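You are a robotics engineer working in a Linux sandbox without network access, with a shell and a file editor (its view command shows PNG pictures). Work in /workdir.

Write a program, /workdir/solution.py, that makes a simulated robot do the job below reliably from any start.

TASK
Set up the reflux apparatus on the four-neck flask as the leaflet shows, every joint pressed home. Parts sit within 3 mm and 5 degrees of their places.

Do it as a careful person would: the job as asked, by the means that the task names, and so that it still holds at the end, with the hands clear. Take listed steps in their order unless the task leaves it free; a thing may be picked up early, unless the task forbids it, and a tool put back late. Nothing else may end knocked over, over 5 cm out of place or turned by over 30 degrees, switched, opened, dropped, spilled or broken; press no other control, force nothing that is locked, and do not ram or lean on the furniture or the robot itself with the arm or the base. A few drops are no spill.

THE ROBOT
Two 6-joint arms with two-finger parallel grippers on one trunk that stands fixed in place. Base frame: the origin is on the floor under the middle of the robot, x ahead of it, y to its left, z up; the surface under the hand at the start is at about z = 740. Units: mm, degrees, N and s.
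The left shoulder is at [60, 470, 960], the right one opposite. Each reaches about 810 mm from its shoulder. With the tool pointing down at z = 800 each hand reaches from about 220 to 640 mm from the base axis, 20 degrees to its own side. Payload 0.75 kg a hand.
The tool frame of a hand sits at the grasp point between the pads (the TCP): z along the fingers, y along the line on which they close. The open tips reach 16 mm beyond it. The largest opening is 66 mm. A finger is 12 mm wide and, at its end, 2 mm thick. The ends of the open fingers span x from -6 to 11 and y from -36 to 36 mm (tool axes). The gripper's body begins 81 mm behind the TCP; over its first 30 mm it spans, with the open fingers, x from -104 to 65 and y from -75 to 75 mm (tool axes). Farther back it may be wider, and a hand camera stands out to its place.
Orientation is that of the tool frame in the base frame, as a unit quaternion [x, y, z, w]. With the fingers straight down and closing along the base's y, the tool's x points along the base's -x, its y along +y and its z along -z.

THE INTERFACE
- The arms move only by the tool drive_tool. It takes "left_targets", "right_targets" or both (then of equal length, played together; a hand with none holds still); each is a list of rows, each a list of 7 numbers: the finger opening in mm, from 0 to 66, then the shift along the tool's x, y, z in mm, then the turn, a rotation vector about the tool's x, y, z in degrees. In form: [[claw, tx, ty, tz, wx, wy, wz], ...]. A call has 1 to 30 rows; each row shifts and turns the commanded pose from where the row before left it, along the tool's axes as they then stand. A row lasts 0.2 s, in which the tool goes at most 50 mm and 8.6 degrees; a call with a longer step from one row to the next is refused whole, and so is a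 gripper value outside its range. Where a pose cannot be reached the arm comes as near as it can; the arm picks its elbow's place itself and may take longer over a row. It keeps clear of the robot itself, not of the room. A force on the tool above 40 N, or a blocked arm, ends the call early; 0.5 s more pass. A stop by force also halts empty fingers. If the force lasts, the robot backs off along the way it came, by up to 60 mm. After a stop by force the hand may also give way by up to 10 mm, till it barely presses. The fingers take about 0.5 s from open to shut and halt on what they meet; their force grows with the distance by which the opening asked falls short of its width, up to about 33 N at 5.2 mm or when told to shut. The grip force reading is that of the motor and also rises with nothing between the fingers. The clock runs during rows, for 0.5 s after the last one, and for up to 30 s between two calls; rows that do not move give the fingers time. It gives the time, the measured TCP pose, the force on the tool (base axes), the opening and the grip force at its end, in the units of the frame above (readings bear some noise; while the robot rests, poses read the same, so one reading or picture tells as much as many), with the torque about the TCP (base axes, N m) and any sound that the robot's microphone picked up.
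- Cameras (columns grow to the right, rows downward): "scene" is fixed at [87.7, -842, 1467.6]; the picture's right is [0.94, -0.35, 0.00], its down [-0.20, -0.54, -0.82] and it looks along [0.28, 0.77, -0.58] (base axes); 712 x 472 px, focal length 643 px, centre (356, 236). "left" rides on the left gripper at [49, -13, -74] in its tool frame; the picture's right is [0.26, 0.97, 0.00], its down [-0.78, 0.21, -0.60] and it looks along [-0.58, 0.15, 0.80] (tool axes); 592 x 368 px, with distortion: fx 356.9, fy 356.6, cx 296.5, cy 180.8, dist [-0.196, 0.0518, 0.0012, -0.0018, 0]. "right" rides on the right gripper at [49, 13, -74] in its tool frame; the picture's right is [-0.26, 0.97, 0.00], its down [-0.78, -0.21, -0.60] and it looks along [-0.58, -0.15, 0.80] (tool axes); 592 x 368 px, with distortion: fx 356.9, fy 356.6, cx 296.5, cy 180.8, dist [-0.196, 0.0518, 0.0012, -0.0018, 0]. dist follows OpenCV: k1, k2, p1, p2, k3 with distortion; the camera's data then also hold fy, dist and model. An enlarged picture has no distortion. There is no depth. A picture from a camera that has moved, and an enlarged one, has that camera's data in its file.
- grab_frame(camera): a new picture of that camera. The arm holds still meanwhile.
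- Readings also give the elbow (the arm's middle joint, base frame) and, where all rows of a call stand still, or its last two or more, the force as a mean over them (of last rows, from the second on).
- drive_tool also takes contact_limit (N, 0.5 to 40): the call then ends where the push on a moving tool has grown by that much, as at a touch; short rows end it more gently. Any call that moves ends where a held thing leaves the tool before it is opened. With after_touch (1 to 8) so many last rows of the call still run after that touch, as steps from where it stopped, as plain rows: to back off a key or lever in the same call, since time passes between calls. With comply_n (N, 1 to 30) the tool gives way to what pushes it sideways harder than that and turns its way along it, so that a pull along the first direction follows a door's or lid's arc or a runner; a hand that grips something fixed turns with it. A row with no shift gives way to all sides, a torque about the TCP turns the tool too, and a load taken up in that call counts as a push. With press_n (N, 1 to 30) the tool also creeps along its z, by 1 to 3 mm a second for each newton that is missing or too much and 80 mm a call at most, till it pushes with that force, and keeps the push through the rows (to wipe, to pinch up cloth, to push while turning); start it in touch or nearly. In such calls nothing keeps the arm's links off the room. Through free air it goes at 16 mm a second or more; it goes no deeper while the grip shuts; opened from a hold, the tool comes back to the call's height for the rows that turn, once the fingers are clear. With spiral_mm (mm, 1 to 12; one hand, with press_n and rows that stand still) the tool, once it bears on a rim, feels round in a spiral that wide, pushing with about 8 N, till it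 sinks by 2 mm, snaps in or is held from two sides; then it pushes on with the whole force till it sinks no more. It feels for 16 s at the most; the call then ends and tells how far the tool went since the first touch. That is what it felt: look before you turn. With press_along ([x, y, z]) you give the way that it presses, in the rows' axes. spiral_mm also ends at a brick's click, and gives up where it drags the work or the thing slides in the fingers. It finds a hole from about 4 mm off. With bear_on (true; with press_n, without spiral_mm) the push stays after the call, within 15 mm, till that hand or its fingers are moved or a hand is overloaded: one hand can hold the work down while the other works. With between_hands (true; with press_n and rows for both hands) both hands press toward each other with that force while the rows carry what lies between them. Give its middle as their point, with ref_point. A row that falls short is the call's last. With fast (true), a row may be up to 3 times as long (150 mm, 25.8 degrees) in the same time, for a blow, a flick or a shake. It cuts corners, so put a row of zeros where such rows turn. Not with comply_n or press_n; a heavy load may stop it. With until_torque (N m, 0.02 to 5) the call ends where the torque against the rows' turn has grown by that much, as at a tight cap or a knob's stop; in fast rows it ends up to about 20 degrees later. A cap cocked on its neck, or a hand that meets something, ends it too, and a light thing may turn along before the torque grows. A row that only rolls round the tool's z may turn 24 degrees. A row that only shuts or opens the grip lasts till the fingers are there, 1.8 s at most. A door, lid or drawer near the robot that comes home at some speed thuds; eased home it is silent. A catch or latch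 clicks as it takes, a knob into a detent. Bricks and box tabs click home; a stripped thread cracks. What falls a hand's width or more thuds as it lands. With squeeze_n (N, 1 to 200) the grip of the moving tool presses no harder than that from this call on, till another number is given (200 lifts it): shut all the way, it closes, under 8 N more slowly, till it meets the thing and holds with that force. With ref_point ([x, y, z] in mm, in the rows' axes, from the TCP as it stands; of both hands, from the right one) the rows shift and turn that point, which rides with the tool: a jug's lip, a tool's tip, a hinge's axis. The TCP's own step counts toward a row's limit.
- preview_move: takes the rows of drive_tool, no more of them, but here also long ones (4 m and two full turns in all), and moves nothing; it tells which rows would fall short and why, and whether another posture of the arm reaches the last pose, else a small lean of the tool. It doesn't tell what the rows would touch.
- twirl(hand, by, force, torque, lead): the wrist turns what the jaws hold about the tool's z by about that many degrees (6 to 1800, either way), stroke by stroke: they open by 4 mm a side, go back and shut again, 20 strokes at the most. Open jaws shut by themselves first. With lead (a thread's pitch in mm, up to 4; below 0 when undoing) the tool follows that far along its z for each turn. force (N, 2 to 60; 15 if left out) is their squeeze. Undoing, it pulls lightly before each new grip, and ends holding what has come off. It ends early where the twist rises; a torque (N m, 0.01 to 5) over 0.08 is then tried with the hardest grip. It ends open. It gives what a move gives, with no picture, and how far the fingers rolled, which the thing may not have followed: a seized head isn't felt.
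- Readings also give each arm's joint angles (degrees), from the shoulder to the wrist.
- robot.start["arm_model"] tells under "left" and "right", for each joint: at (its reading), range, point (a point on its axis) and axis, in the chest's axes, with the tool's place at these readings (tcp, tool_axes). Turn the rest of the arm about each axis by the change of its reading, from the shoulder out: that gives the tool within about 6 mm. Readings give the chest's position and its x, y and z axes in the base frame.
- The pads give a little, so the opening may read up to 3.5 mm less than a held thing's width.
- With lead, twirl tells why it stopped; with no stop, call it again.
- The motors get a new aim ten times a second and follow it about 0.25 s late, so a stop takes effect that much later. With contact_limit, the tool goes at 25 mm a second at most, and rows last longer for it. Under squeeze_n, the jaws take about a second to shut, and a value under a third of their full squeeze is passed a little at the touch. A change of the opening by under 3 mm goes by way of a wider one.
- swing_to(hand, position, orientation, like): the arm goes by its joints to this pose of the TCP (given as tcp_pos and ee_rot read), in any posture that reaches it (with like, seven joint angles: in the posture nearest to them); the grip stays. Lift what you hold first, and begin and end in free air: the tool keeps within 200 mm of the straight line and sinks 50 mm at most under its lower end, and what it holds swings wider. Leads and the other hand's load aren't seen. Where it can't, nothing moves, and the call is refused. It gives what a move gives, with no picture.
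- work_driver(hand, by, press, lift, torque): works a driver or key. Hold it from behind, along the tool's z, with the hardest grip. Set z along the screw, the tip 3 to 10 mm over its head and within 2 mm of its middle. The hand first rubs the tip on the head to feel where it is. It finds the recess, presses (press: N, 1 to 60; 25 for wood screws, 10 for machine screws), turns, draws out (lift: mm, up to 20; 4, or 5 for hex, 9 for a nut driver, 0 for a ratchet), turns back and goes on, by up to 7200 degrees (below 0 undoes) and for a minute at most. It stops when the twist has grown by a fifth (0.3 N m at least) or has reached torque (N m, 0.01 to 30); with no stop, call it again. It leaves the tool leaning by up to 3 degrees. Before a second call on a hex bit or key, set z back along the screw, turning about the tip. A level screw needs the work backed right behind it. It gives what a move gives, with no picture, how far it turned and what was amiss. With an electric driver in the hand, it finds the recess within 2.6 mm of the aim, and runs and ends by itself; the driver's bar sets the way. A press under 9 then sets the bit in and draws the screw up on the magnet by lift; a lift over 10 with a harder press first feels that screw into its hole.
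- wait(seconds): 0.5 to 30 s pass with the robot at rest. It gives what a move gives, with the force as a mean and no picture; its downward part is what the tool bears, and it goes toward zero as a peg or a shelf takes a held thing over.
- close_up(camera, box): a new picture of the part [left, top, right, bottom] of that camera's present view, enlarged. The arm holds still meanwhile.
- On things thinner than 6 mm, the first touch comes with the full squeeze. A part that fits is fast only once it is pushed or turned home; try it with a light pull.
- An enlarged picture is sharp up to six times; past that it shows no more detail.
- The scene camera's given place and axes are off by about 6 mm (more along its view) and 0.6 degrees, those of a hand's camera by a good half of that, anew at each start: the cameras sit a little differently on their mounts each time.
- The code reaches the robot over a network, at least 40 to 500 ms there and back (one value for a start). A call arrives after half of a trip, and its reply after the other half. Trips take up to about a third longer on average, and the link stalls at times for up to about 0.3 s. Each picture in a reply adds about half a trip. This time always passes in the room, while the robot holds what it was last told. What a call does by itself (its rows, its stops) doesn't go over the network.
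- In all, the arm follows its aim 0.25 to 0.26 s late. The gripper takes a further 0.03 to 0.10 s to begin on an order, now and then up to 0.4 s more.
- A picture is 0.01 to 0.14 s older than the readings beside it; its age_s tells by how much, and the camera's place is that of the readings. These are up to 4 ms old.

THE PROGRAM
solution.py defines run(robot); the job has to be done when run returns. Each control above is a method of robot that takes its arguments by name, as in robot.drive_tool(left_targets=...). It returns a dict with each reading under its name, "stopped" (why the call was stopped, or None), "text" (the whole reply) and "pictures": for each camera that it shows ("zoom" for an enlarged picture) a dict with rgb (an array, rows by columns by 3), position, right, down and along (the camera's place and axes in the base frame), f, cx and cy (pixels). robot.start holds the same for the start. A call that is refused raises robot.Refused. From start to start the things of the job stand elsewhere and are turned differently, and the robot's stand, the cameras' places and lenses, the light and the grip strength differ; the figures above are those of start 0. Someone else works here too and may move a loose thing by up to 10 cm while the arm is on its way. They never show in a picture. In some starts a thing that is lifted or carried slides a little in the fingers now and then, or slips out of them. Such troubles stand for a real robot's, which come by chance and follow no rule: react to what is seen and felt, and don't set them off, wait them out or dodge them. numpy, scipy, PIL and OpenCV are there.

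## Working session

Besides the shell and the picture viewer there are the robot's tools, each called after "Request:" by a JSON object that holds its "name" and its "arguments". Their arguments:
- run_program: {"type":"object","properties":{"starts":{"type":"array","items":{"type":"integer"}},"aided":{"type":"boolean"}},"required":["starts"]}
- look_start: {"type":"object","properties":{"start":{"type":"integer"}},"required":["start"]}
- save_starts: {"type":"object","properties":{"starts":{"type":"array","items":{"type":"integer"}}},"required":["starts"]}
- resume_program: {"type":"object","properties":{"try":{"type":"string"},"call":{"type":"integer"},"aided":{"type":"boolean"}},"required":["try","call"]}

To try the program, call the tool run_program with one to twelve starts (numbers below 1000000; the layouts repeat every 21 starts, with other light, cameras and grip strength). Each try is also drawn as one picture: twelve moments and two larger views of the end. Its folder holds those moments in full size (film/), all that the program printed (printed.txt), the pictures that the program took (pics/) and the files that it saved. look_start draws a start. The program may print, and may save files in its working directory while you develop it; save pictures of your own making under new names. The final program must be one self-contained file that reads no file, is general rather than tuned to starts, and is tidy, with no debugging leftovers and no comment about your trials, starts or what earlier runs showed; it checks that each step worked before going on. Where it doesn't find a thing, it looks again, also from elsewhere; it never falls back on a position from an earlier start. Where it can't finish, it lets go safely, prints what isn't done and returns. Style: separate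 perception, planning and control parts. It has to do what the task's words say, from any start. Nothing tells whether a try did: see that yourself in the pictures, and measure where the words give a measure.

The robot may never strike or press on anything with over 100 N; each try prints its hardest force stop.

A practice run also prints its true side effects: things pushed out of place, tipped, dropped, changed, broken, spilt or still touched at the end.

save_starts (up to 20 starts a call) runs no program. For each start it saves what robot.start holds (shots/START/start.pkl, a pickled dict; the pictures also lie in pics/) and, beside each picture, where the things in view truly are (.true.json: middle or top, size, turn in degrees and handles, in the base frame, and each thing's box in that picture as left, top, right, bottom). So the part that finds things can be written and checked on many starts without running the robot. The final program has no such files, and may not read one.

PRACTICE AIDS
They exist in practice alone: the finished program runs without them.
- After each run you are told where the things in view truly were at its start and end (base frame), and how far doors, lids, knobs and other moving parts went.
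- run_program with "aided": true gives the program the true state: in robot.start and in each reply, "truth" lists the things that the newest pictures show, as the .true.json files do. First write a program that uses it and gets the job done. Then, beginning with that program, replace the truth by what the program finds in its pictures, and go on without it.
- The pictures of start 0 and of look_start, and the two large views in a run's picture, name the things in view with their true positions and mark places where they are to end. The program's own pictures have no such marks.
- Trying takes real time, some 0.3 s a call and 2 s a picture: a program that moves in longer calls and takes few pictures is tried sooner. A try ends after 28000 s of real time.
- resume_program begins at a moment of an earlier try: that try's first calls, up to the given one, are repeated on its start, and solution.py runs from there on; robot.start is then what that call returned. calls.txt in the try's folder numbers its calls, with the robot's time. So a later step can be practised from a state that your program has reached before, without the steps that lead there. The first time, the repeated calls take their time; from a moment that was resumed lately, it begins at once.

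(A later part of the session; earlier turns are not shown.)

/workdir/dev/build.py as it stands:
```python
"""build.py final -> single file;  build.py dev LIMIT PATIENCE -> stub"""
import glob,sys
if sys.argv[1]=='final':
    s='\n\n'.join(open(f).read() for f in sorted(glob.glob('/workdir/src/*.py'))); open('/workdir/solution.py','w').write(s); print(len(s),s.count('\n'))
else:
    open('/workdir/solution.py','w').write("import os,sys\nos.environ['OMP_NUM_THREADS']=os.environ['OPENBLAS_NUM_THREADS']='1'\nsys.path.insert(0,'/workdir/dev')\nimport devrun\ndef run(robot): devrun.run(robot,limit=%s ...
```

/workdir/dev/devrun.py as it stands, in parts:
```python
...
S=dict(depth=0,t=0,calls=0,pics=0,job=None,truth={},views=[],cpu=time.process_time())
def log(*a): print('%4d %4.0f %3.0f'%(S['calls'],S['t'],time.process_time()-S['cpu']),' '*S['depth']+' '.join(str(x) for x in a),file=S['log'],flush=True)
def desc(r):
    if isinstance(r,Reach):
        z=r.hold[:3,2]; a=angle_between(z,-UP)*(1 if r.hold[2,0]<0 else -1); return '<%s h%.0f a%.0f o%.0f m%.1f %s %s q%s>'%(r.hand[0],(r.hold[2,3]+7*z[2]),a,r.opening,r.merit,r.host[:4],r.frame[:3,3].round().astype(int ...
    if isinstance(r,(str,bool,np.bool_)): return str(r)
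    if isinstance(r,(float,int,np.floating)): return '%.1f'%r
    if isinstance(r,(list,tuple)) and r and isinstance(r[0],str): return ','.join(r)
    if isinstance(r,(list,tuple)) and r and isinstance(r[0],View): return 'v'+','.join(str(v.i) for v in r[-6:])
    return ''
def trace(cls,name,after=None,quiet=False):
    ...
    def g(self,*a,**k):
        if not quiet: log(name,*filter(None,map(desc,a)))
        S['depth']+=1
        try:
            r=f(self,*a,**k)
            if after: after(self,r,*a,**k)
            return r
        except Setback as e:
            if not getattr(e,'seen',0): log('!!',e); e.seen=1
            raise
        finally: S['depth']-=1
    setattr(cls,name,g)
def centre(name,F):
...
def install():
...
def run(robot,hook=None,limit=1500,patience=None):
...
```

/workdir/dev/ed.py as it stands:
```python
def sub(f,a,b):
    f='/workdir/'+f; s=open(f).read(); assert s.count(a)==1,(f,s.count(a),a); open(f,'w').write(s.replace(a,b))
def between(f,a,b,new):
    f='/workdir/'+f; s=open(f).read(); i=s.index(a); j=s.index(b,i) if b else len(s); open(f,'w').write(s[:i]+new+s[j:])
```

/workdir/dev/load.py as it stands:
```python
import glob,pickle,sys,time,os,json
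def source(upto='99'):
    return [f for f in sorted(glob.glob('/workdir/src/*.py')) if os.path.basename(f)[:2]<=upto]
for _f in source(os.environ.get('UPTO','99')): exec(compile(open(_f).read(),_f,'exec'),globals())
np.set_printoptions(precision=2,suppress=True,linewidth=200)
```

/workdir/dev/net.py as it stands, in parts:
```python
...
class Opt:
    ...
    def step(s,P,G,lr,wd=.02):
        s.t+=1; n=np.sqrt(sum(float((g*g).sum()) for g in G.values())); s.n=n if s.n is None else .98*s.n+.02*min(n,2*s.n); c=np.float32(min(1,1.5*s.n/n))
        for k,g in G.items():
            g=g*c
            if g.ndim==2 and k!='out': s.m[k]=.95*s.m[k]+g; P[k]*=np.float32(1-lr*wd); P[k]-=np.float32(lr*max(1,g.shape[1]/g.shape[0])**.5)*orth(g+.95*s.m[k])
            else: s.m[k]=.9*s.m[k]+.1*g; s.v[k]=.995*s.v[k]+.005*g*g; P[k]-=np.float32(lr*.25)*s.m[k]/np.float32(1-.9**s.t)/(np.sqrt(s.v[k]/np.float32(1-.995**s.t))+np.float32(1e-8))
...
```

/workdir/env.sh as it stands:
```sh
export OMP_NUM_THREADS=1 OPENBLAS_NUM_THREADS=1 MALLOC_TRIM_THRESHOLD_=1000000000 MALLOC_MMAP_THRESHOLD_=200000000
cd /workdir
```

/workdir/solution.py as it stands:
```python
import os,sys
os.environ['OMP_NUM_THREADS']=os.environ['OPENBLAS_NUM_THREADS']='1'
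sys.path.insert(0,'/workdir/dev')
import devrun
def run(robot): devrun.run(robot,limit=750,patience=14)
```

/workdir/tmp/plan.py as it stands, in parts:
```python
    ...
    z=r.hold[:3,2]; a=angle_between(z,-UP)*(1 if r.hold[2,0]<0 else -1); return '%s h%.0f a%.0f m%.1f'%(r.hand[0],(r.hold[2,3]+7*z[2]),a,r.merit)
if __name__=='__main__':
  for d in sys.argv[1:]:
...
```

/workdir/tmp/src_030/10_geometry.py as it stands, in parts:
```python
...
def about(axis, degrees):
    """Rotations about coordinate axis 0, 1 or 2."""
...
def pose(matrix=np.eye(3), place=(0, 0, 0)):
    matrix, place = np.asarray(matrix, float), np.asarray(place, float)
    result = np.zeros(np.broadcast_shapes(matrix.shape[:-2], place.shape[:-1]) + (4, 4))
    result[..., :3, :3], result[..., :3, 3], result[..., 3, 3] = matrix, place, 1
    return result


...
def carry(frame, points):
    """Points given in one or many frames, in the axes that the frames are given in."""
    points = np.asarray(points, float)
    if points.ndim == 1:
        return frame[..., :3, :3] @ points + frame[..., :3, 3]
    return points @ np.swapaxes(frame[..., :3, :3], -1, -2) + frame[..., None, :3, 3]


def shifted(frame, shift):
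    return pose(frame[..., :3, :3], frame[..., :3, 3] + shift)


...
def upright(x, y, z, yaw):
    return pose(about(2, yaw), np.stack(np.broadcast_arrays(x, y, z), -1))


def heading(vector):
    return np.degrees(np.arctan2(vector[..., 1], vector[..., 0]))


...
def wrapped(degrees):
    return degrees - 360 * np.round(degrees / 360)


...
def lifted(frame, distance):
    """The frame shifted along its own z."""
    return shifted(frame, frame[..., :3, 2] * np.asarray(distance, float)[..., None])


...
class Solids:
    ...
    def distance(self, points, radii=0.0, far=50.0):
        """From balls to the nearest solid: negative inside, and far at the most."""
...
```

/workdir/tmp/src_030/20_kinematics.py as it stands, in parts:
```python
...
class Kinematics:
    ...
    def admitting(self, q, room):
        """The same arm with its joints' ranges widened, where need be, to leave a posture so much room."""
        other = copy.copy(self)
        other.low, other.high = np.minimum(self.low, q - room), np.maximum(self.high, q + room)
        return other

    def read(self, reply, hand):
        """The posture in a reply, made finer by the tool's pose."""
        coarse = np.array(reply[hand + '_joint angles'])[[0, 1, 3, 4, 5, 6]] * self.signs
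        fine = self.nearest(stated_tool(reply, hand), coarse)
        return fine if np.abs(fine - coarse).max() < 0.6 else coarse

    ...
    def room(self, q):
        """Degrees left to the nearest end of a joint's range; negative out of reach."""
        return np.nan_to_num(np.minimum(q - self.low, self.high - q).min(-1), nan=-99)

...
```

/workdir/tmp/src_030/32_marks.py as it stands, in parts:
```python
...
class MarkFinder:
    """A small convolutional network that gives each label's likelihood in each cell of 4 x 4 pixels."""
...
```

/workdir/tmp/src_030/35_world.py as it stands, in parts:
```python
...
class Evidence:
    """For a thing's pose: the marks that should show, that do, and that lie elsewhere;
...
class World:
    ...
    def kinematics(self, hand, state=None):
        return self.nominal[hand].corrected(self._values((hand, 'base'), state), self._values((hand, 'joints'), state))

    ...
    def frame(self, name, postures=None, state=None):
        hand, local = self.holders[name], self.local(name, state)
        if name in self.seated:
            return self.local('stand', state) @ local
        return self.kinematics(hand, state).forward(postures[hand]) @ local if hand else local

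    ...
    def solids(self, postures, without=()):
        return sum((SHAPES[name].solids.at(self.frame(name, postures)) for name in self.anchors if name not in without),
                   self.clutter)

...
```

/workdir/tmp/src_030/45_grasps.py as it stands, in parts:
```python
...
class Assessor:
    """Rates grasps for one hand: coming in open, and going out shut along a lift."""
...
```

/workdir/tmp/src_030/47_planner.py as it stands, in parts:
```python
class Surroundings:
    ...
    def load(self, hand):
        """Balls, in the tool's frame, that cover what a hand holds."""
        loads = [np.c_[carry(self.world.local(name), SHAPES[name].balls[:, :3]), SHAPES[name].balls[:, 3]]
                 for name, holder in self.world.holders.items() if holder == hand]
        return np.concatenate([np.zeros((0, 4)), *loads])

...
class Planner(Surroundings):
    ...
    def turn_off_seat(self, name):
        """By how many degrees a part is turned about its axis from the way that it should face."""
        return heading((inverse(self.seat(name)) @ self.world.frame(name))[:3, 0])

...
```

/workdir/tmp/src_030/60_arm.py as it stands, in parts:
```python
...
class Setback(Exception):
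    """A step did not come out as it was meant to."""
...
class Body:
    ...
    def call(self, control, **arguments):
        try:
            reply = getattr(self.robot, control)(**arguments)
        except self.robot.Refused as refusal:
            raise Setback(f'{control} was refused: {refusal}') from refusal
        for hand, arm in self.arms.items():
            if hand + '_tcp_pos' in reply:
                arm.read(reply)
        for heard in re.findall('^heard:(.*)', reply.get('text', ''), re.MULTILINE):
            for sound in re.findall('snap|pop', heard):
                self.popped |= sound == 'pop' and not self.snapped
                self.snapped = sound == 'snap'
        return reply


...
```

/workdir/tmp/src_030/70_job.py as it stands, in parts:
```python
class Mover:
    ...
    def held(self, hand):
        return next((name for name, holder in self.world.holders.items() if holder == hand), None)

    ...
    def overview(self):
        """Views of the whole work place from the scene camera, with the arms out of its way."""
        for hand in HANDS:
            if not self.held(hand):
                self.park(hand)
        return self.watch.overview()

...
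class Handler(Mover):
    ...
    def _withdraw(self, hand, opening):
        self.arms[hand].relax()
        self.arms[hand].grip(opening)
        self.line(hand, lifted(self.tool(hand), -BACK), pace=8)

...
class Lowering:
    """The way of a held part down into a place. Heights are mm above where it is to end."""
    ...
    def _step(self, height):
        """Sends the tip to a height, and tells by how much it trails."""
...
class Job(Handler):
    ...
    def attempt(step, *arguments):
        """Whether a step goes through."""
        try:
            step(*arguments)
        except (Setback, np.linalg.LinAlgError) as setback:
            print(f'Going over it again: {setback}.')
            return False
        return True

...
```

Request:
{"name": "run_program", "arguments": {"starts": [2061,2063,2064]}}

```text
start 2061: the program ran to its end; ended at 693 s after 351 calls; force stops 0; side effects: none; picture: runs/031_start2061/film.png
truly, at the start (base frame, mm): red septum middle [449.0, -191.0, 761.0], turned 93.0 degrees; thermometer adapter middle [320.0, -170.0, 769.0], turned 12.0 degrees; dropping funnel middle [344.0, 193.0, 830.0], turned -90.0 degrees; bulb condenser middle [534.0, 217.0, 834.0], turned -18.0 degrees; yellow thermometer middle [516.0, 283.0, 861.0], turned -101.0 degrees; green stopper middle [294.0, 159.0, 762.0], turned 64.0 degrees; drying tube middle [421.0, -75.0, 799.0], turned 132.0 degrees; glassware holder middle [516.0, 283.0, 782.0], turned -101.0 degrees; glassware holder middle [454.0, -55.0, 759.0], turned -94.0 degrees
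truly, at the end (base frame, mm): red septum middle [403.0, 100.0, 880.0], turned 103.0 degrees; thermometer adapter middle [450.0, 50.0, 887.0], turned -11.0 degrees; dropping funnel middle [446.0, 179.0, 942.0], turned -92.0 degrees; bulb condenser middle [460.0, 100.0, 961.0], turned -89.0 degrees; yellow thermometer middle [450.0, 52.0, 882.0], turned -53.0 degrees; green stopper middle [450.0, 218.0, 1019.0], turned 104.0 degrees; drying tube middle [450.0, 100.0, 1072.0], turned 159.0 degrees; scrap tray middle [365.0, 545.0, 754.0], turned -90.0 degrees; clamp knob middle [350.0, 680.0, 754.0], turned -90.0 degrees; filter hood middle [500.0, 640.0, 784.0], turned -90.0 degrees; clogged cartridge middle [520.0, 530.0, 770.0], turned -90.0 degrees; filter base middle [460.0, 780.0, 817.0], turned -90.0 degrees; glassware holder middle [516.0, 283.0, 782.0], turned -101.0 degrees
The adapter is home.
The septum is home.
The condenser is home.
The funnel is home.
The drying tube is home.
The stopper is home.
The thermometer is home.
The apparatus is set up.

start 2063: the program ran to its end; ended at 796 s after 358 calls; force stops 0; side effects: none; picture: runs/031_start2063/film.png
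truly, at the start (base frame, mm): red septum middle [348.0, -61.0, 761.0], turned -44.0 degrees; thermometer adapter middle [420.0, -122.0, 769.0], turned -9.0 degrees; dropping funnel middle [438.0, 102.0, 830.0], turned -26.0 degrees; bulb condenser middle [408.0, 310.0, 834.0], turned -40.0 degrees; yellow thermometer middle [482.0, 222.0, 861.0], turned -102.0 degrees; green stopper middle [423.0, -310.0, 751.0], turned -11.0 degrees; drying tube middle [351.0, -275.0, 783.0], turned -125.0 degrees; filter base middle [460.0, 680.0, 817.0], turned -90.0 degrees; pressure plate middle [350.0, 790.0, 751.0], turned -90.0 degrees; clamp knob middle [350.0, 580.0, 754.0], turned -90.0 degrees; filter hood middle [500.0, 540.0, 784.0], turned -90.0 degrees; scrap tray middle [365.0, 445.0, 754.0], turned -90.0 degrees; leaflet middle [688.0, 680.0, 873.0], turned -90.0 degrees; glassware holder middle [444.0, -227.0, 759.0], turned -98.0 degrees; clogged cartridge middle [520.0, 430.0, 770.0], turned -90.0 degrees
truly, at the end (base frame, mm): red septum middle [403.0, 0.0, 880.0], turned -20.0 degrees; thermometer adapter middle [450.0, -50.0, 887.0], turned -31.0 degrees; dropping funnel middle [446.0, 79.0, 942.0], turned -90.0 degrees; bulb condenser middle [460.0, 0.0, 961.0], turned -88.0 degrees; yellow thermometer middle [450.0, -48.0, 882.0], turned -98.0 degrees; green stopper middle [450.0, 118.0, 1019.0], turned 107.0 degrees; drying tube middle [450.0, 0.0, 1072.0], turned -53.0 degrees; clamp knob middle [350.0, 580.0, 754.0], turned -90.0 degrees; scrap tray middle [365.0, 445.0, 754.0], turned -90.0 degrees; filter hood middle [500.0, 540.0, 784.0], turned -90.0 degrees; clogged cartridge middle [520.0, 430.0, 770.0], turned -90.0 degrees; filter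 base middle [460.0, 680.0, 817.0], turned -90.0 degrees; pressure plate middle [350.0, 790.0, 751.0], turned -90.0 degrees
The adapter is home.
The septum is home.
The condenser is home.
Going over it again: things near the funnel may have moved.
The funnel is home.
The drying tube is home.
The stopper is home.
The thermometer is home.
The apparatus is set up.

start 2064: the program ran to its end; ended at 708 s after 358 calls; force stops 0; side effects: none; picture: runs/031_start2064/film.png
truly, at the start (base frame, mm): red septum middle [497.0, -33.0, 761.0], turned -34.0 degrees; thermometer adapter middle [480.0, -116.0, 785.0], turned -21.0 degrees; dropping funnel middle [442.0, 227.0, 830.0], turned 76.0 degrees; bulb condenser middle [423.0, 8.0, 834.0], turned -18.0 degrees; yellow thermometer middle [427.0, 314.0, 861.0], turned -96.0 degrees; green stopper middle [536.0, 199.0, 762.0], turned -173.0 degrees; drying tube middle [449.0, -180.0, 783.0], turned 45.0 degrees; glassware holder middle [396.0, -88.0, 759.0], turned -92.0 degrees; clamp knob middle [350.0, 680.0, 754.0], turned -90.0 degrees; filter base middle [460.0, 780.0, 817.0], turned -90.0 degrees; pressure plate middle [350.0, 890.0, 751.0], turned -90.0 degrees; filter hood middle [500.0, 640.0, 784.0], turned -90.0 degrees; scrap tray middle [365.0, 545.0, 754.0], turned -90.0 degrees
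truly, at the end (base frame, mm): red septum middle [403.0, 100.0, 880.0], turned -79.0 degrees; thermometer adapter middle [450.0, 50.0, 887.0], turned -15.0 degrees; dropping funnel middle [446.0, 179.0, 942.0], turned -93.0 degrees; bulb condenser middle [460.0, 100.0, 961.0], turned -90.0 degrees; yellow thermometer middle [450.0, 52.0, 882.0], turned -21.0 degrees; green stopper middle [450.0, 218.0, 1019.0], turned -179.0 degrees; drying tube middle [450.0, 100.0, 1072.0], turned 40.0 degrees; liner lid middle [375.0, -540.0, 747.0], turned -90.0 degrees; clamp knob middle [350.0, 680.0, 754.0], turned -90.0 degrees; white liner middle [465.0, -540.0, 785.0], turned -90.0 degrees; red gasket middle [350.0, -660.0, 769.0], turned -90.0 degrees; scrap tray middle [365.0, 545.0, 754.0], turned -90.0 degrees; parts board middle [415.0, -660.0, 755.0], turned -90.0 degrees; reactor head middle [460.0, -660.0, 781.0], turned -90.0 degrees; filter hood middle [500.0, 640.0, 784.0], turned -90.0 degrees; filter base middle [460.0, 780.0, 817.0], turned -90.0 degrees
The adapter is home.
The septum is home.
The condenser is home.
The funnel is home.
Going over it again: the views of the drying tube do not agree.
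The drying tube is home.
The stopper is home.
The thermometer is home.
The apparatus is set up.
```

```bash
cd /workdir && cp solution.py tmp/solution_031.py && cat tmp/plan.log | tail -6; tail -2 tmp/d.log
```

```text
1022 61 [] cond r h174 a-40 m24.4 >>l h98 a-55 m8.2/8.4
1023 52 [] sept r h8 a-180 m23.8 >>l h40 a0 m8.4/8.3
1024 53 [] funn l h127 a-30 m24.3 >>r h91 a-90 m8.3/8.3
1025 45 [] 
1026 77 [] cond r h174 a-55 m16.4 REST stand [305. 147.] 1 True
1027 58 [] stop r h34 a-30 m10.9 REST rack [ 287. -153.] 1 True
6001 3399 0.545 held 0.88 seated 0.85 inverted 0.75 recall 0.873 median 1.50 p90 3.72 false/pic 5.22
9001 6493 0.508 held 0.88 seated 0.85 inverted 0.78 recall 0.886 median 1.47 p90 3.75 false/pic 5.27
```

View /workdir/runs/031_start2064/film.png

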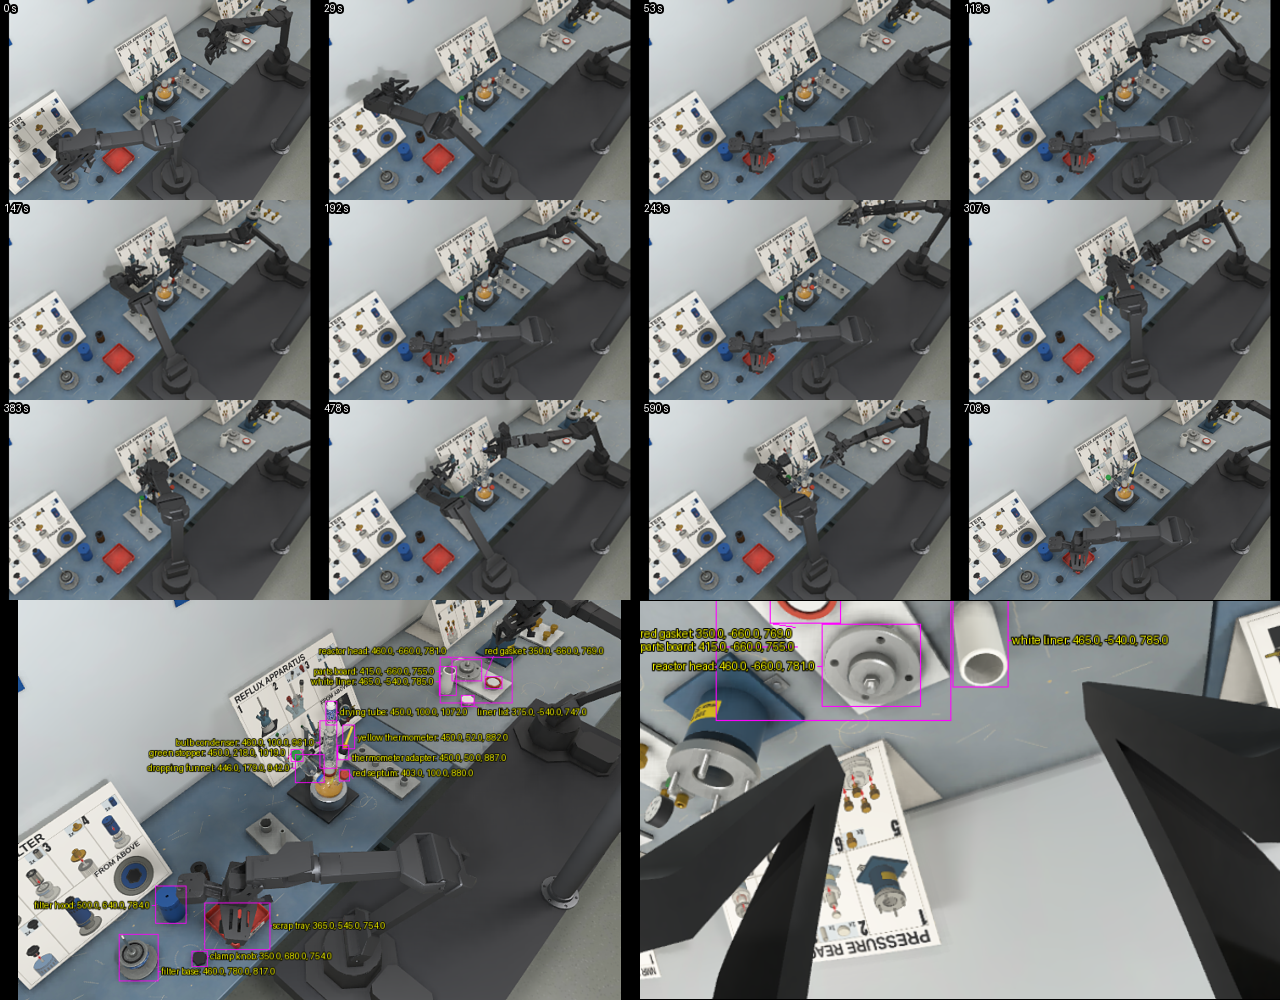

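```bash
cd /workdir && . ./env.sh && python3 - <<'EOF'
import sys; sys.path.insert(0,'/workdir/dev')
from load import *
for d in sorted(glob.glob('runs/0[12]*/fit.pkl')):
    P=pickle.load(open(d,'rb'))['poses']; s=P['stand'][:3,3]
    o=[]
    for n in ['holder','rack',*PARTS]:
        F=P[n]; c=carry(F,SHAPES[n].middle*UP)-s
        k='' if n in FURNITURE else ('U' if F[2,2]>.95 else 'I' if F[2,2]<-.95 else 'L' if abs(F[2,2])<.15 else 'T')+('%d'%(F[2,3]-740) if F[2,2]>.95 and F[2,3]>745 else '')
        o.append('%s%4.0f,%4.0f %-3s'%(n[:2],c[0],c[1],k or '%d'%(heading(F[:3,0]) if abs(heading(F[:3,0]))<90 else wrapped(heading(F[:3,0])+180))))
    print(int(d[-12:-8])%21,s[:2].round(),' '.join(o))
EOF
```

```text
0 [ 400. -150.] ho -41, 220 -89 ra -20,-200 89  ad  30,-128 U   se-117,  55 U   co -82, 292 U   fu  52, 286 U   dr 101, -68 U13 st -76, -10 U   th -41, 220 U15
1 [400. -50.] ho  76, 179 -81 ra -23,-187 85  ad-128,  36 U   se-108, -65 U   co  -5, 238 U   fu  42, 119 U   dr  34,-246 U   st  89,  36 U12 th  76, 179 U15
2 [ 450. -100.] ho  27, 232 -65 ra -10,-213 -76 ad 113,-274 L   se -80, -30 U   co 175, 243 U   fu -16, -88 U   dr-156,-235 U   st  54, -81 U   th  26, 233 U15
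3 [450. 100.] ho  66, 183 79  ra   4,-156 85  ad-130,-270 U   se  -1,-291 U   co  81, 107 U   fu-102,  93 U   dr -29,-175 U16 st-156,  59 U   th  66, 183 U15
4 [450.  50.] ho  17, 248 88  ra -62,-235 -85 ad-102,-297 U   se -43,-125 U   co-104,  29 U   fu  78, 311 L   dr-122, -52 U   st  99,-277 U   th  18, 248 U16
5 [450.   0.] ho  32, 222 77  ra  -6,-227 82  ad -30,-122 U   se-102, -61 U   co -49, 302 U   fu -10, 105 U   dr -98,-275 U   st -26,-314 T   th  32, 222 U16
6 [450. 100.] ho -23, 214 84  ra -53,-189 87  ad  31,-216 U16 se  47,-133 U   co -30,-102 U   fu -11, 128 U   dr  -0,-280 U   st  86,  99 U   th -23, 214 U16
7 [ 450. -200.] ho -16, 237 88  ra -20,-200 -89 ad -37, -97 U   se-147,  76 U   co 102,  77 T   fu 166,  34 T   dr 163, 131 U   st -80,-108 U   th -16, 237 U16
8 [ 400. -150.] ho  35, 213 -77 ra -20,-200 89  ad  83,-114 U   se -87, -72 U   co -79, 220 U16 fu -26, 268 U   dr  59,  81 U   st  44, -61 U12 th  34, 213 U15
9 [450.   0.] ho  78, 244 84  ra -12,-164 88  ad -52,-135 U16 se -98,  18 U   co-111, -54 U   fu 139, 301 U   dr -31,-276 U   st  -5,  88 U   th  78, 244 U15
10 [ 451. -200.] ho  26, 215 -89 ra -53,-222 -88 ad -42, 117 U   se-133,-169 U   co -88, -21 U   fu  86, -55 U12 dr  97, 104 U   st  19,-114 U   th  26, 215 U15
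11 [ 450. -100.] ho -57, 226 74  ra -62,-215 87  ad-153,-293 L   se-131, -97 U   co 131, 264 U   fu-136,  89 U   dr -90, -24 U   st  26,  86 U   th -57, 226 U16
12 [ 450. -150.] ho -15, 224 -78 ra -20,-200 -89 ad  91, 126 U   se   5,  99 U   co-136, 278 U   fu-120,  61 U   dr -43,-127 U   st -49, 111 U   th -15, 224 U16
13 [ 400. -100.] ho -36, 252 78  ra -27,-139 76  ad  66, -29 U12 se-119, -20 U   co 107, 257 U   fu  -7, 183 U   dr 108,-207 L   st-123,-271 U   th -36, 253 U16
14 [400. -50.] ho  -4, 245 78  ra  -2,-208 -89 ad  77, -95 U   se  -1,-287 U   co  -4,-163 T   fu-121, 128 U   dr-174,-240 L   st  55,-168 U16 th  -4, 246 U15
15 [450. 100.] ho  93, 204 83  ra -45,-171 -72 ad-144, -45 U   se-152,-306 I   co-140, 111 U   fu 114, 262 U   dr   8, 126 L   st   1, -95 U   th  93, 204 U15
16 [ 450. -100.] ho  -8, 238 -66 ra -20,-200 -89 ad -71,-273 U   se-160,  44 U   co-149, 235 U   fu  66,  97 U   dr-108, -71 U   st  45, -64 U12 th  -8, 238 U15
17 [450. -50.] ho -52, 192 -80 ra  -7,-171 89  ad-155,-126 U   se -57,-214 U16 co  49, 270 U   fu-159, 215 U16 dr 100,-130 U16 st  37,-266 U   th -52, 192 U16
18 [450.   0.] ho  -9, 225 71  ra -60,-236 -82 ad-107,-125 U   se  71,-249 U   co  42,-179 T   fu -45, 272 U16 dr -57,  86 U   st -74, -31 U   th  -9, 225 U15
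19 [400.  50.] ho  46, 199 76  ra -39,-243 62  ad-103,-182 U16 se -98,  -9 U   co -49, -53 U12 fu 179, 215 U   dr   3,-152 L   st -20,-289 U16 th  46, 199 U15
```

```bash
cd /workdir && . ./env.sh && cat > dev/dry.py <<'EOF'
"""dry.py first last: the job on made-up layouts, with ideal arms and perfect sight"""
import sys; sys.path.insert(0,'/workdir/dev')
from load import *
import devrun,types,traceback
STARTS=sorted(glob.glob('/workdir/runs/0[23]*/views.pkl'))
def balls(n,F): return carry(F,SHAPES[n].balls[:,:3]),SHAPES[n].balls[:,3]
def layout(seed):
    r=np.random.default_rng(seed); s=np.array([r.choice([400,450,450]),r.choice(np.arange(-200,101,50)),TABLE])
    P={'stand':upright(*s,0),'leaflet':upright(*(s+(r.uniform(224,249),r.uniform(-133,-59),0)),r.uniform(-3,3))}
    def free(n,F,gap,skip=()):
        c,rad=balls(n,F)
        return c[:,0].min()>215 and all(SHAPES[m].solids.at(G).distance(c,rad).min()>gap and SHAPES[n].solids.at(F).distance(*balls(m,G)).min()>gap for m,G in P.items() if m not in skip)
    for n,x,y in (('holder',(-57,93),(179,252)),('rack',(-62,4),(-243,-139))):
        while n not in P:
            F=upright(*(s+(r.uniform(*x),r.uniform(*y),0)),r.choice([90,-90])+r.normal()*12)
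            if free(n,F,3): P[n]=F
    P['thermometer']=P['holder']@upright(0,0,16,0)
    for n in r.permutation([n for n in PARTS if n!='thermometer']):
        n=str(n); sh=PARTS[n]; mode=r.choice(list('UCBLI'),p=[.66,.12,.07,.13,.02] if sh.length<50 else [.68,.12,.07,.13,0])
        for k in range(3000):
            if k==1500: mode='U'
            xy=s+(r.uniform(-170,180),r.uniform(-315,315),0); yaw=r.uniform(0,360); skip=()
            if mode=='U': F=upright(*xy,yaw)
            elif mode=='I': F=upright(*(xy+sh.length*UP),yaw)@pose(about(0,180))
            elif mode=='B': F=upright(*(s+(r.uniform(-50,100),r.uniform(-60,60),12.05)),yaw)
            elif mode=='C': h,pl=CUPS[sh.foot][r.integers(len(CUPS[sh.foot]))]; F=P[h]@upright(*pl,yaw); skip=(h,)
            else:
                F=lifted(upright(*xy,yaw)@pose(about(1,90)@about(2,r.uniform(0,360))),-sh.middle); c,rad=balls(n,F)
                if (c[:,2]-rad).min()<TABLE-sh.balls[np.abs(sh.balls[:,1])<1,3].max()-1: continue
                F[2,3]+=TABLE+.1-(c[:,2]-rad).min()
            if free(n,F,5,skip+('stand',)*(mode=='B')) and (mode!='B' or SHAPES['stand'].solids.at(P['stand']).distance(*balls(n,shifted(F,8*UP))).min()>4): P[n]=F; break
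    return P
def describe(P):
    s=P['stand'][:3,3]; o=[]
    for n in ['holder','rack',*PARTS]:
        F=P[n]; c=carry(F,SHAPES[n].middle*UP)-s
        o.append('%s%.0f,%.0f%s'%(n[:2],c[0],c[1],'' if n in FURNITURE else ('U' if F[2,2]>.95 else 'I' if F[2,2]<-.95 else 'L')+('%d'%(F[2,3]-740) if F[2,2]>.95 and F[2,3]>745 else '')))
    return '%s %s'%(s[:2],' '.join(o))
class Dry(Job):
    def __init__(s,start,P):
        super().__init__(types.SimpleNamespace(start=start)); s.P=P; s.log=[]
        s.watch.take=lambda *a,**k:None; s.watch.absorb=lambda *a,**k:None; s.watch.evidence=lambda *a:Evidence(3,3,0,50,45)
    def survey(s):
        for n,F in s.P.items(): s.world.put(n,F,np.full(6,.3))
        for h in HANDS: s.arms[h].q=s.planner.parked[h].copy()
    def _track(s,*a,**k): return True
    def find(s,*a,**k): pass
    def _askew(s,n): return n in FACINGS and abs(s.planner.turn_off_seat(n))>3.5
    def look_at_facing(s,*a): return []
    def _unknown_side(s,*a): return np.eye(3)
    def _grasp(s,n,r):
        s.log.append('%s %s'%(n[:4],devrun.desc(r).split(' stan')[0][1:])); s.arms[r.hand].shut=r.width-1; super()._grasp(n,r)
    def put(s,n,r,home):
        if not home: s.log.append('REST %s %s %.0f %s'%(r.host[:4],(r.frame[:2,3]-s.P['stand'][:2,3]).round(),r.frame[2,2],r.direct))
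        super().put(n,r,home)
    def attempt(s,step,*a):
        try: step(*a)
        except Setback as e: s.log.append('!! %s'%e); return False
        return True
def follow(s,path,free=True):
    if not (s.kinematics.admitting(s.q,2).room(np.array(path))>.5).all(): raise Setback('the %s arm cannot reach there'%s.hand)
    s.q=np.array(path[-1])
def grip(s,o): s.claw=float(np.clip(o,0,66)); s.width=s.claw or s.shut
def press(s): s._step(0); s.mover.body.snapped=True
Arm.follow=follow; Arm.grip=grip; Arm.relax=lambda s:None; Lowering.press=press
Lowering.set_down=lambda s:s._step(0)
Lowering.doubt=lambda s:np.eye(3)*.1
MarkFinder.__init__=lambda s:None
import builtins,load
def job(seed):
    P=layout(seed); start=pickle.load(open(STARTS[seed%len(STARTS)],'rb')); return Dry(start,P)
if __name__=='__main__':
    Job.PATIENCE=10
    for seed in (range(int(sys.argv[1]),int(sys.argv[2])) if sys.argv[1]!='-' else map(int,sys.argv[2:])):
        j=job(seed); t=time.process_time(); out=sys.stdout; sys.stdout=io.StringIO()
        try: j.run()
        except Exception: j.log.append(traceback.format_exc())
        sys.stdout=out; plain=len(j.log)==7
        print(seed,'FAIL' if j.todo else 'ok','%.0fs'%(time.process_time()-t),*(() if plain else (describe(j.P),'\n    ',' | '.join(j.log))),flush=True)
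EOF
ls runs/0[23]*/views.pkl | wc -l; timeout 550 python3 dev/dry.py 0 4
```

```text
45
0 ok 21s
1 ok 17s
2 ok 21s
3 ok 61s [ 450. -200.] ho-43,211 ra-14,-231 ad74,-131U se14,-230U16 co32,207U16 fu61,272U dr-66,152U st170,181U th-43,211U16 
     cond r h110 a40 o60 m17.8 | REST stan [-147. -123.] 1 True | stop r h39 a50 o38 m16.0 | REST stan [-115.  319.] 1 True | adap r h46 a0 o50 m19.2 | sept r h40 a0 o51 m18.3 | cond r h110 a-40 o60 m19.2 | funn l h127 a20 o58 m18.9 | dryi r h59 a-40 o53 m19.1 | stop l h39 a20 o51 m18.2 | ther r h164 a-40 o33 m18.8
```

```bash
cd /workdir && . ./env.sh && ( python3 dev/dry.py 4 100 > tmp/dry.log 2>&1 & ) ; awk 'length>120{print FILENAME": "FNR": "length}' src/[0-7]*.py | wc -l; awk 'length>130{print FILENAME": "FNR": "length}' src/[0-7]*.py; head -c 600 src/95_network.py; cat dev/pack.py; python3 -m pyflakes --version; python3 -m pycodestyle --version; sleep 540; cat tmp/dry.log
```

```text
30
src/45_grasps.py: 128: 137
src/47_planner.py: 18: 131
src/47_planner.py: 62: 131
src/70_job.py: 71: 135
# --------------------------------------------------------------------------
# The weights of MarkFinder's network, layer by layer
# --------------------------------------------------------------------------
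NETWORK = """
{Wp48S^xk9=GL@E0stWa8~^|S5YJf5;e|}_0000e6MLVZZvYY`2x;*ofaF}1oGy!Ui_Qt;mH-!<7#3~Nmv2)aXKgV9K)EJk<x5u6=IXTuf+kjPH69oyY3_Q@
{5F8nGZJyRWTjbe{;?9y4n?h>)gle){Dk5;yiG#pH1x^@VB1wC6oIDcU-A~-W}UMZpQh0vVs_m6v#}*huBx`!`$7jwAwc+>Y<KPsM?n{wpy89Z3@10i9OC+a
kP*TNBB7CHk)Iq^GqdSmmvy)P{og^FyC?WxY?1&}2zoM1q;9=j`w3x{{HSzYhjXE40<3ZVFN(Z>a8&e^A<LjUXYnhB@uQ4$l@N;9d>N2E<yBdMZ(7pYM~@Vo
1qSptVnGj@$gXF^"""nets/x.pkl -> src/95_network.py"""
import sys,pickle,io,lzma,base64,numpy as np
def pack(P,step):
    order=['stem','enc00']+[n for l in(1,2,3) for n in(f'down{l}',f'enc{l}0',f'enc{l}1')]+[n for l in(2,1,0) for n in(f'up{l}',f'dec{l}')]+['hid','out']; A=[]
    for n in order:
        W=P[n]; k=3 if n[:3] in('ste','enc','dec') else 1; s=(np.sqrt((W*W).mean(0))*step*{'stem':.15,'out':.15,'hid':.2,'enc00':.4,'dec0':.4,'up0':.4,'down1':.4}.get(n,.7 if n[3:4]=='1' or n=='up1' else 1)).astype('f2')
        A+=[np.clip(np.round(W/s),-127,127).astype('i1').reshape(k,k,-1,W.shape[1]),np.array([s,P[n+'b']],'f2')]
    f=io.BytesIO(); np.savez(f,*A); t=base64.b85encode(lzma.compress(f.getvalue(),filters=[dict(id=lzma.FILTER_LZMA2,preset=9|lzma.PRESET_EXTREME,lc=0,lp=0,pb=0)])).decode()
    return t,{**P,**{n:(a*b[0].astype('f4')).reshape(P[n].shape) for n,a,b in zip(order,A[::2],A[1::2])}}
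if __name__=='__main__':
    t,_=pack(pickle.load(open(sys.argv[1],'rb')),float(sys.argv[2])); print(len(t))
    open('/workdir/src/95_network.py','w').write('# '+'-'*74+"\n# The weights of MarkFinder's network, layer by layer\n# "+'-'*74+'\nNETWORK = """\n'+'\n'.join(t[i:i+120] for i in range(0,len(t),120))+'\n"""\n')
4 ok 32s [450. 100.] ho34,206 ra-4,-186 ad-41,295L se13,89U co-76,271U fu77,279U dr167,242U st23,-185U16 th34,206U16 
     adap l h5 a140 o30 m21.7 | adap r h46 a20 o37 m8.4 | sept l h40 a55 o38 m16.7 | cond l h98 a-55 o60 m19.2 | funn l h127 a-20 o58 m19.1 | dryi l h59 a-40 o53 m19.0 | stop l h39 a55 o51 m16.3 | ther l h164 a-70 o33 m18.6
5 ok 21s
6 ok 28s [450. -50.] ho91,225 ra-17,-230 ad-168,121L se-82,215U co19,204U16 fu-133,231U dr120,311U st35,-114U th91,225U16 
     adap r h47 a-70 o50 m17.9 | sept l h40 a55 o51 m16.5 | cond l h98 a-55 o60 m18.8 | funn l h103 a-40 o58 m19.2 | dryi l h59 a55 o53 m18.8 | stop r h42 a70 o51 m14.3 | ther l h107 a-60 o33 m24.7 | ther r h176 a20 o20 m8.4
7 ok 23s
8 ok 43s [ 450. -100.] ho73,208 ra-55,-193 ad-3,294U se40,100L co-147,-80L fu-63,178U dr80,-54U12 st80,-114U th73,208U16 
     adap l h46 a10 o50 m10.7 | REST stan [-144.  279.] 1 True | adap r h46 a-40 o50 m18.2 | sept l h9 a-80 o30 m18.1 | sept r h40 a0 o38 m8.2 | cond r h86 a-55 o60 m19.0 | funn l h91 a-55 o58 m18.9 | dryi r h59 a-55 o53 m19.1 | stop r h37 a55 o38 m14.9 | ther l h107 a-50 o33 m24.6 | ther r h164 a-55 o20 m8.3
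9 ok 26s [450. 100.] ho50,246 ra-60,-198 ad-38,-281U se-126,292I co53,-112U fu-86,-186U16 dr89,-139L st38,-146U th50,246U16 
     adap r h46 a20 o50 m19.2 | sept l h8 a170 o43 m23.6 | sept r h40 a20 o38 m8.3 | cond r h98 a-55 o60 m18.7 | funn l h127 a-40 o58 m18.9 | dryi r h73 a-70 o40 m15.9 | stop l h41 a60 o51 m14.5 | ther l h164 a-70 o33 m18.6
10 ok 14s
11 ok 33s [ 400. -200.] ho-35,247 ra1,-178 ad-158,-189U se-9,120U co111,231U fu124,-21U dr-1,-92U st126,55U th-35,247U16 
     stop r h36 a-20 o51 m19.5 | REST rack [ -26. -187.] 1 True | adap r h46 a-20 o50 m19.4 | sept r h40 a0 o51 m18.2 | cond r h98 a40 o60 m18.5 | funn r h166 a-55 o49 m17.8 | dryi r h59 a-40 o53 m19.2 | stop r h39 a-40 o51 m18.2 | ther r h164 a-40 o33 m18.8
12 ok 31s [ 450. -150.] ho-5,196 ra-3,-154 ad-141,251U se-123,166U co-134,-60U fu161,266U dr103,261U st-123,63L th-5,196U16 
     adap r h46 a20 o50 m18.9 | sept r h40 a20 o51 m18.0 | cond r h98 a-55 o60 m19.2 | funn l h127 a-60 o58 m24.4 | funn r h91 a-90 o45 m8.3 | dryi l h59 a70 o53 m17.7 | stop r h39 a-55 o51 m17.5 | ther r h164 a-55 o33 m18.8
13 ok 26s
14 ok 20s
15 ok 28s [450.   0.] ho29,190 ra-32,-142 ad17,280U se-20,298U co-162,-22L fu62,-58U12 dr94,-30U12 st52,-152U16 th29,190U16 
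     adap l h48 a55 o50 m18.2 | sept l h40 a0 o51 m18.2 | cond r h98 a-70 o60 m18.9 | funn r h166 a90 o49 m17.8 | dryi r h59 a55 o53 m17.0 | stop r h36 a0 o51 m10.5 | REST rack [-115. -131.] 1 True | stop l h39 a-40 o51 m17.6 | ther l h188 a115 o33 m16.4
16 ok 83s [450. -50.] ho36,181 ra-59,-160 ad44,58U12 se113,-113U co-127,268L fu31,-262U dr-150,83U st-32,-168U16 th36,181U16 
     ther l h119 a-70 o33 m16.5 | REST stan [145. 301.] 0 False | adap l h48 a-40 o50 m9.6 | REST hold [109. 199.] 1 True | adap l h46 a70 o50 m18.1 | sept r h40 a20 o51 m18.1 | cond l h100 a-70 o60 m18.1 | funn r h127 a20 o58 m24.6 | funn l h91 a-90 o45 m8.3 | dryi l h59 a55 o53 m18.8 | stop r h36 a70 o51 m16.5 | ther l h107 a-90 o33 m24.5 | ther r h164 a0 o20 m8.4
17 ok 78s [450.  50.] ho-25,207 ra-13,-241 ad-162,-171U se-67,-89U co-110,-99U fu86,-58U12 dr-168,-130U st12,-170U th-25,207U16 
     cond l h122 a-40 o60 m20.2 | REST hold [ 49. 194.] 1 True | adap r h46 a0 o50 m19.2 | sept r h40 a20 o51 m18.0 | cond l h110 a-40 o60 m19.0 | funn r h115 a-60 o58 m24.5 | funn l h166 a20 o36 m8.3 | dryi l h59 a-40 o53 m18.9 | stop l h39 a60 o51 m15.1 | ther l h164 a90 o33 m18.0
python3.13: No module named pyflakes
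python3.13: No module named pycodestyle
```

```bash
cd /workdir && . ./env.sh && cat > tmp/e6.py <<'EOF'
import sys; sys.path.insert(0,'/workdir/dev')
from ed import *
sub('src/70_job.py',"except (Setback, np.linalg.LinAlgError) as setback:","except (Setback, ValueError) as setback:")
sub('src/70_job.py','''        for hand in HANDS:
            if name := self.held(hand):
                return self.recover''','''        for hand, arm in self.arms.items():
            if arm.claw == 0 and not self.held(hand):
                self._withdraw(hand, arm.width + Assessor.SPARES[1])
        for hand in HANDS:
            if name := self.held(hand):
                return self.recover''')
EOF
python3 tmp/e6.py && python3 - <<'EOF'
import re
s=open('/workdir/dev/devrun.py').read()
s=s.replace("""            raise
        finally: S['depth']-=1""","""            raise
        except ValueError as e:
            if not getattr(e,'seen',0): log('!! BUG',traceback.format_exc()); e.seen=1
            raise
        finally: S['depth']-=1""")
open('/workdir/dev/devrun.py','w').write(s)
EOF
python3 -c "import sys; sys.path.insert(0,'/workdir/dev'); import devrun; devrun.install()" && python3 dev/build.py dev 850 14
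```

```text
(no output)
```

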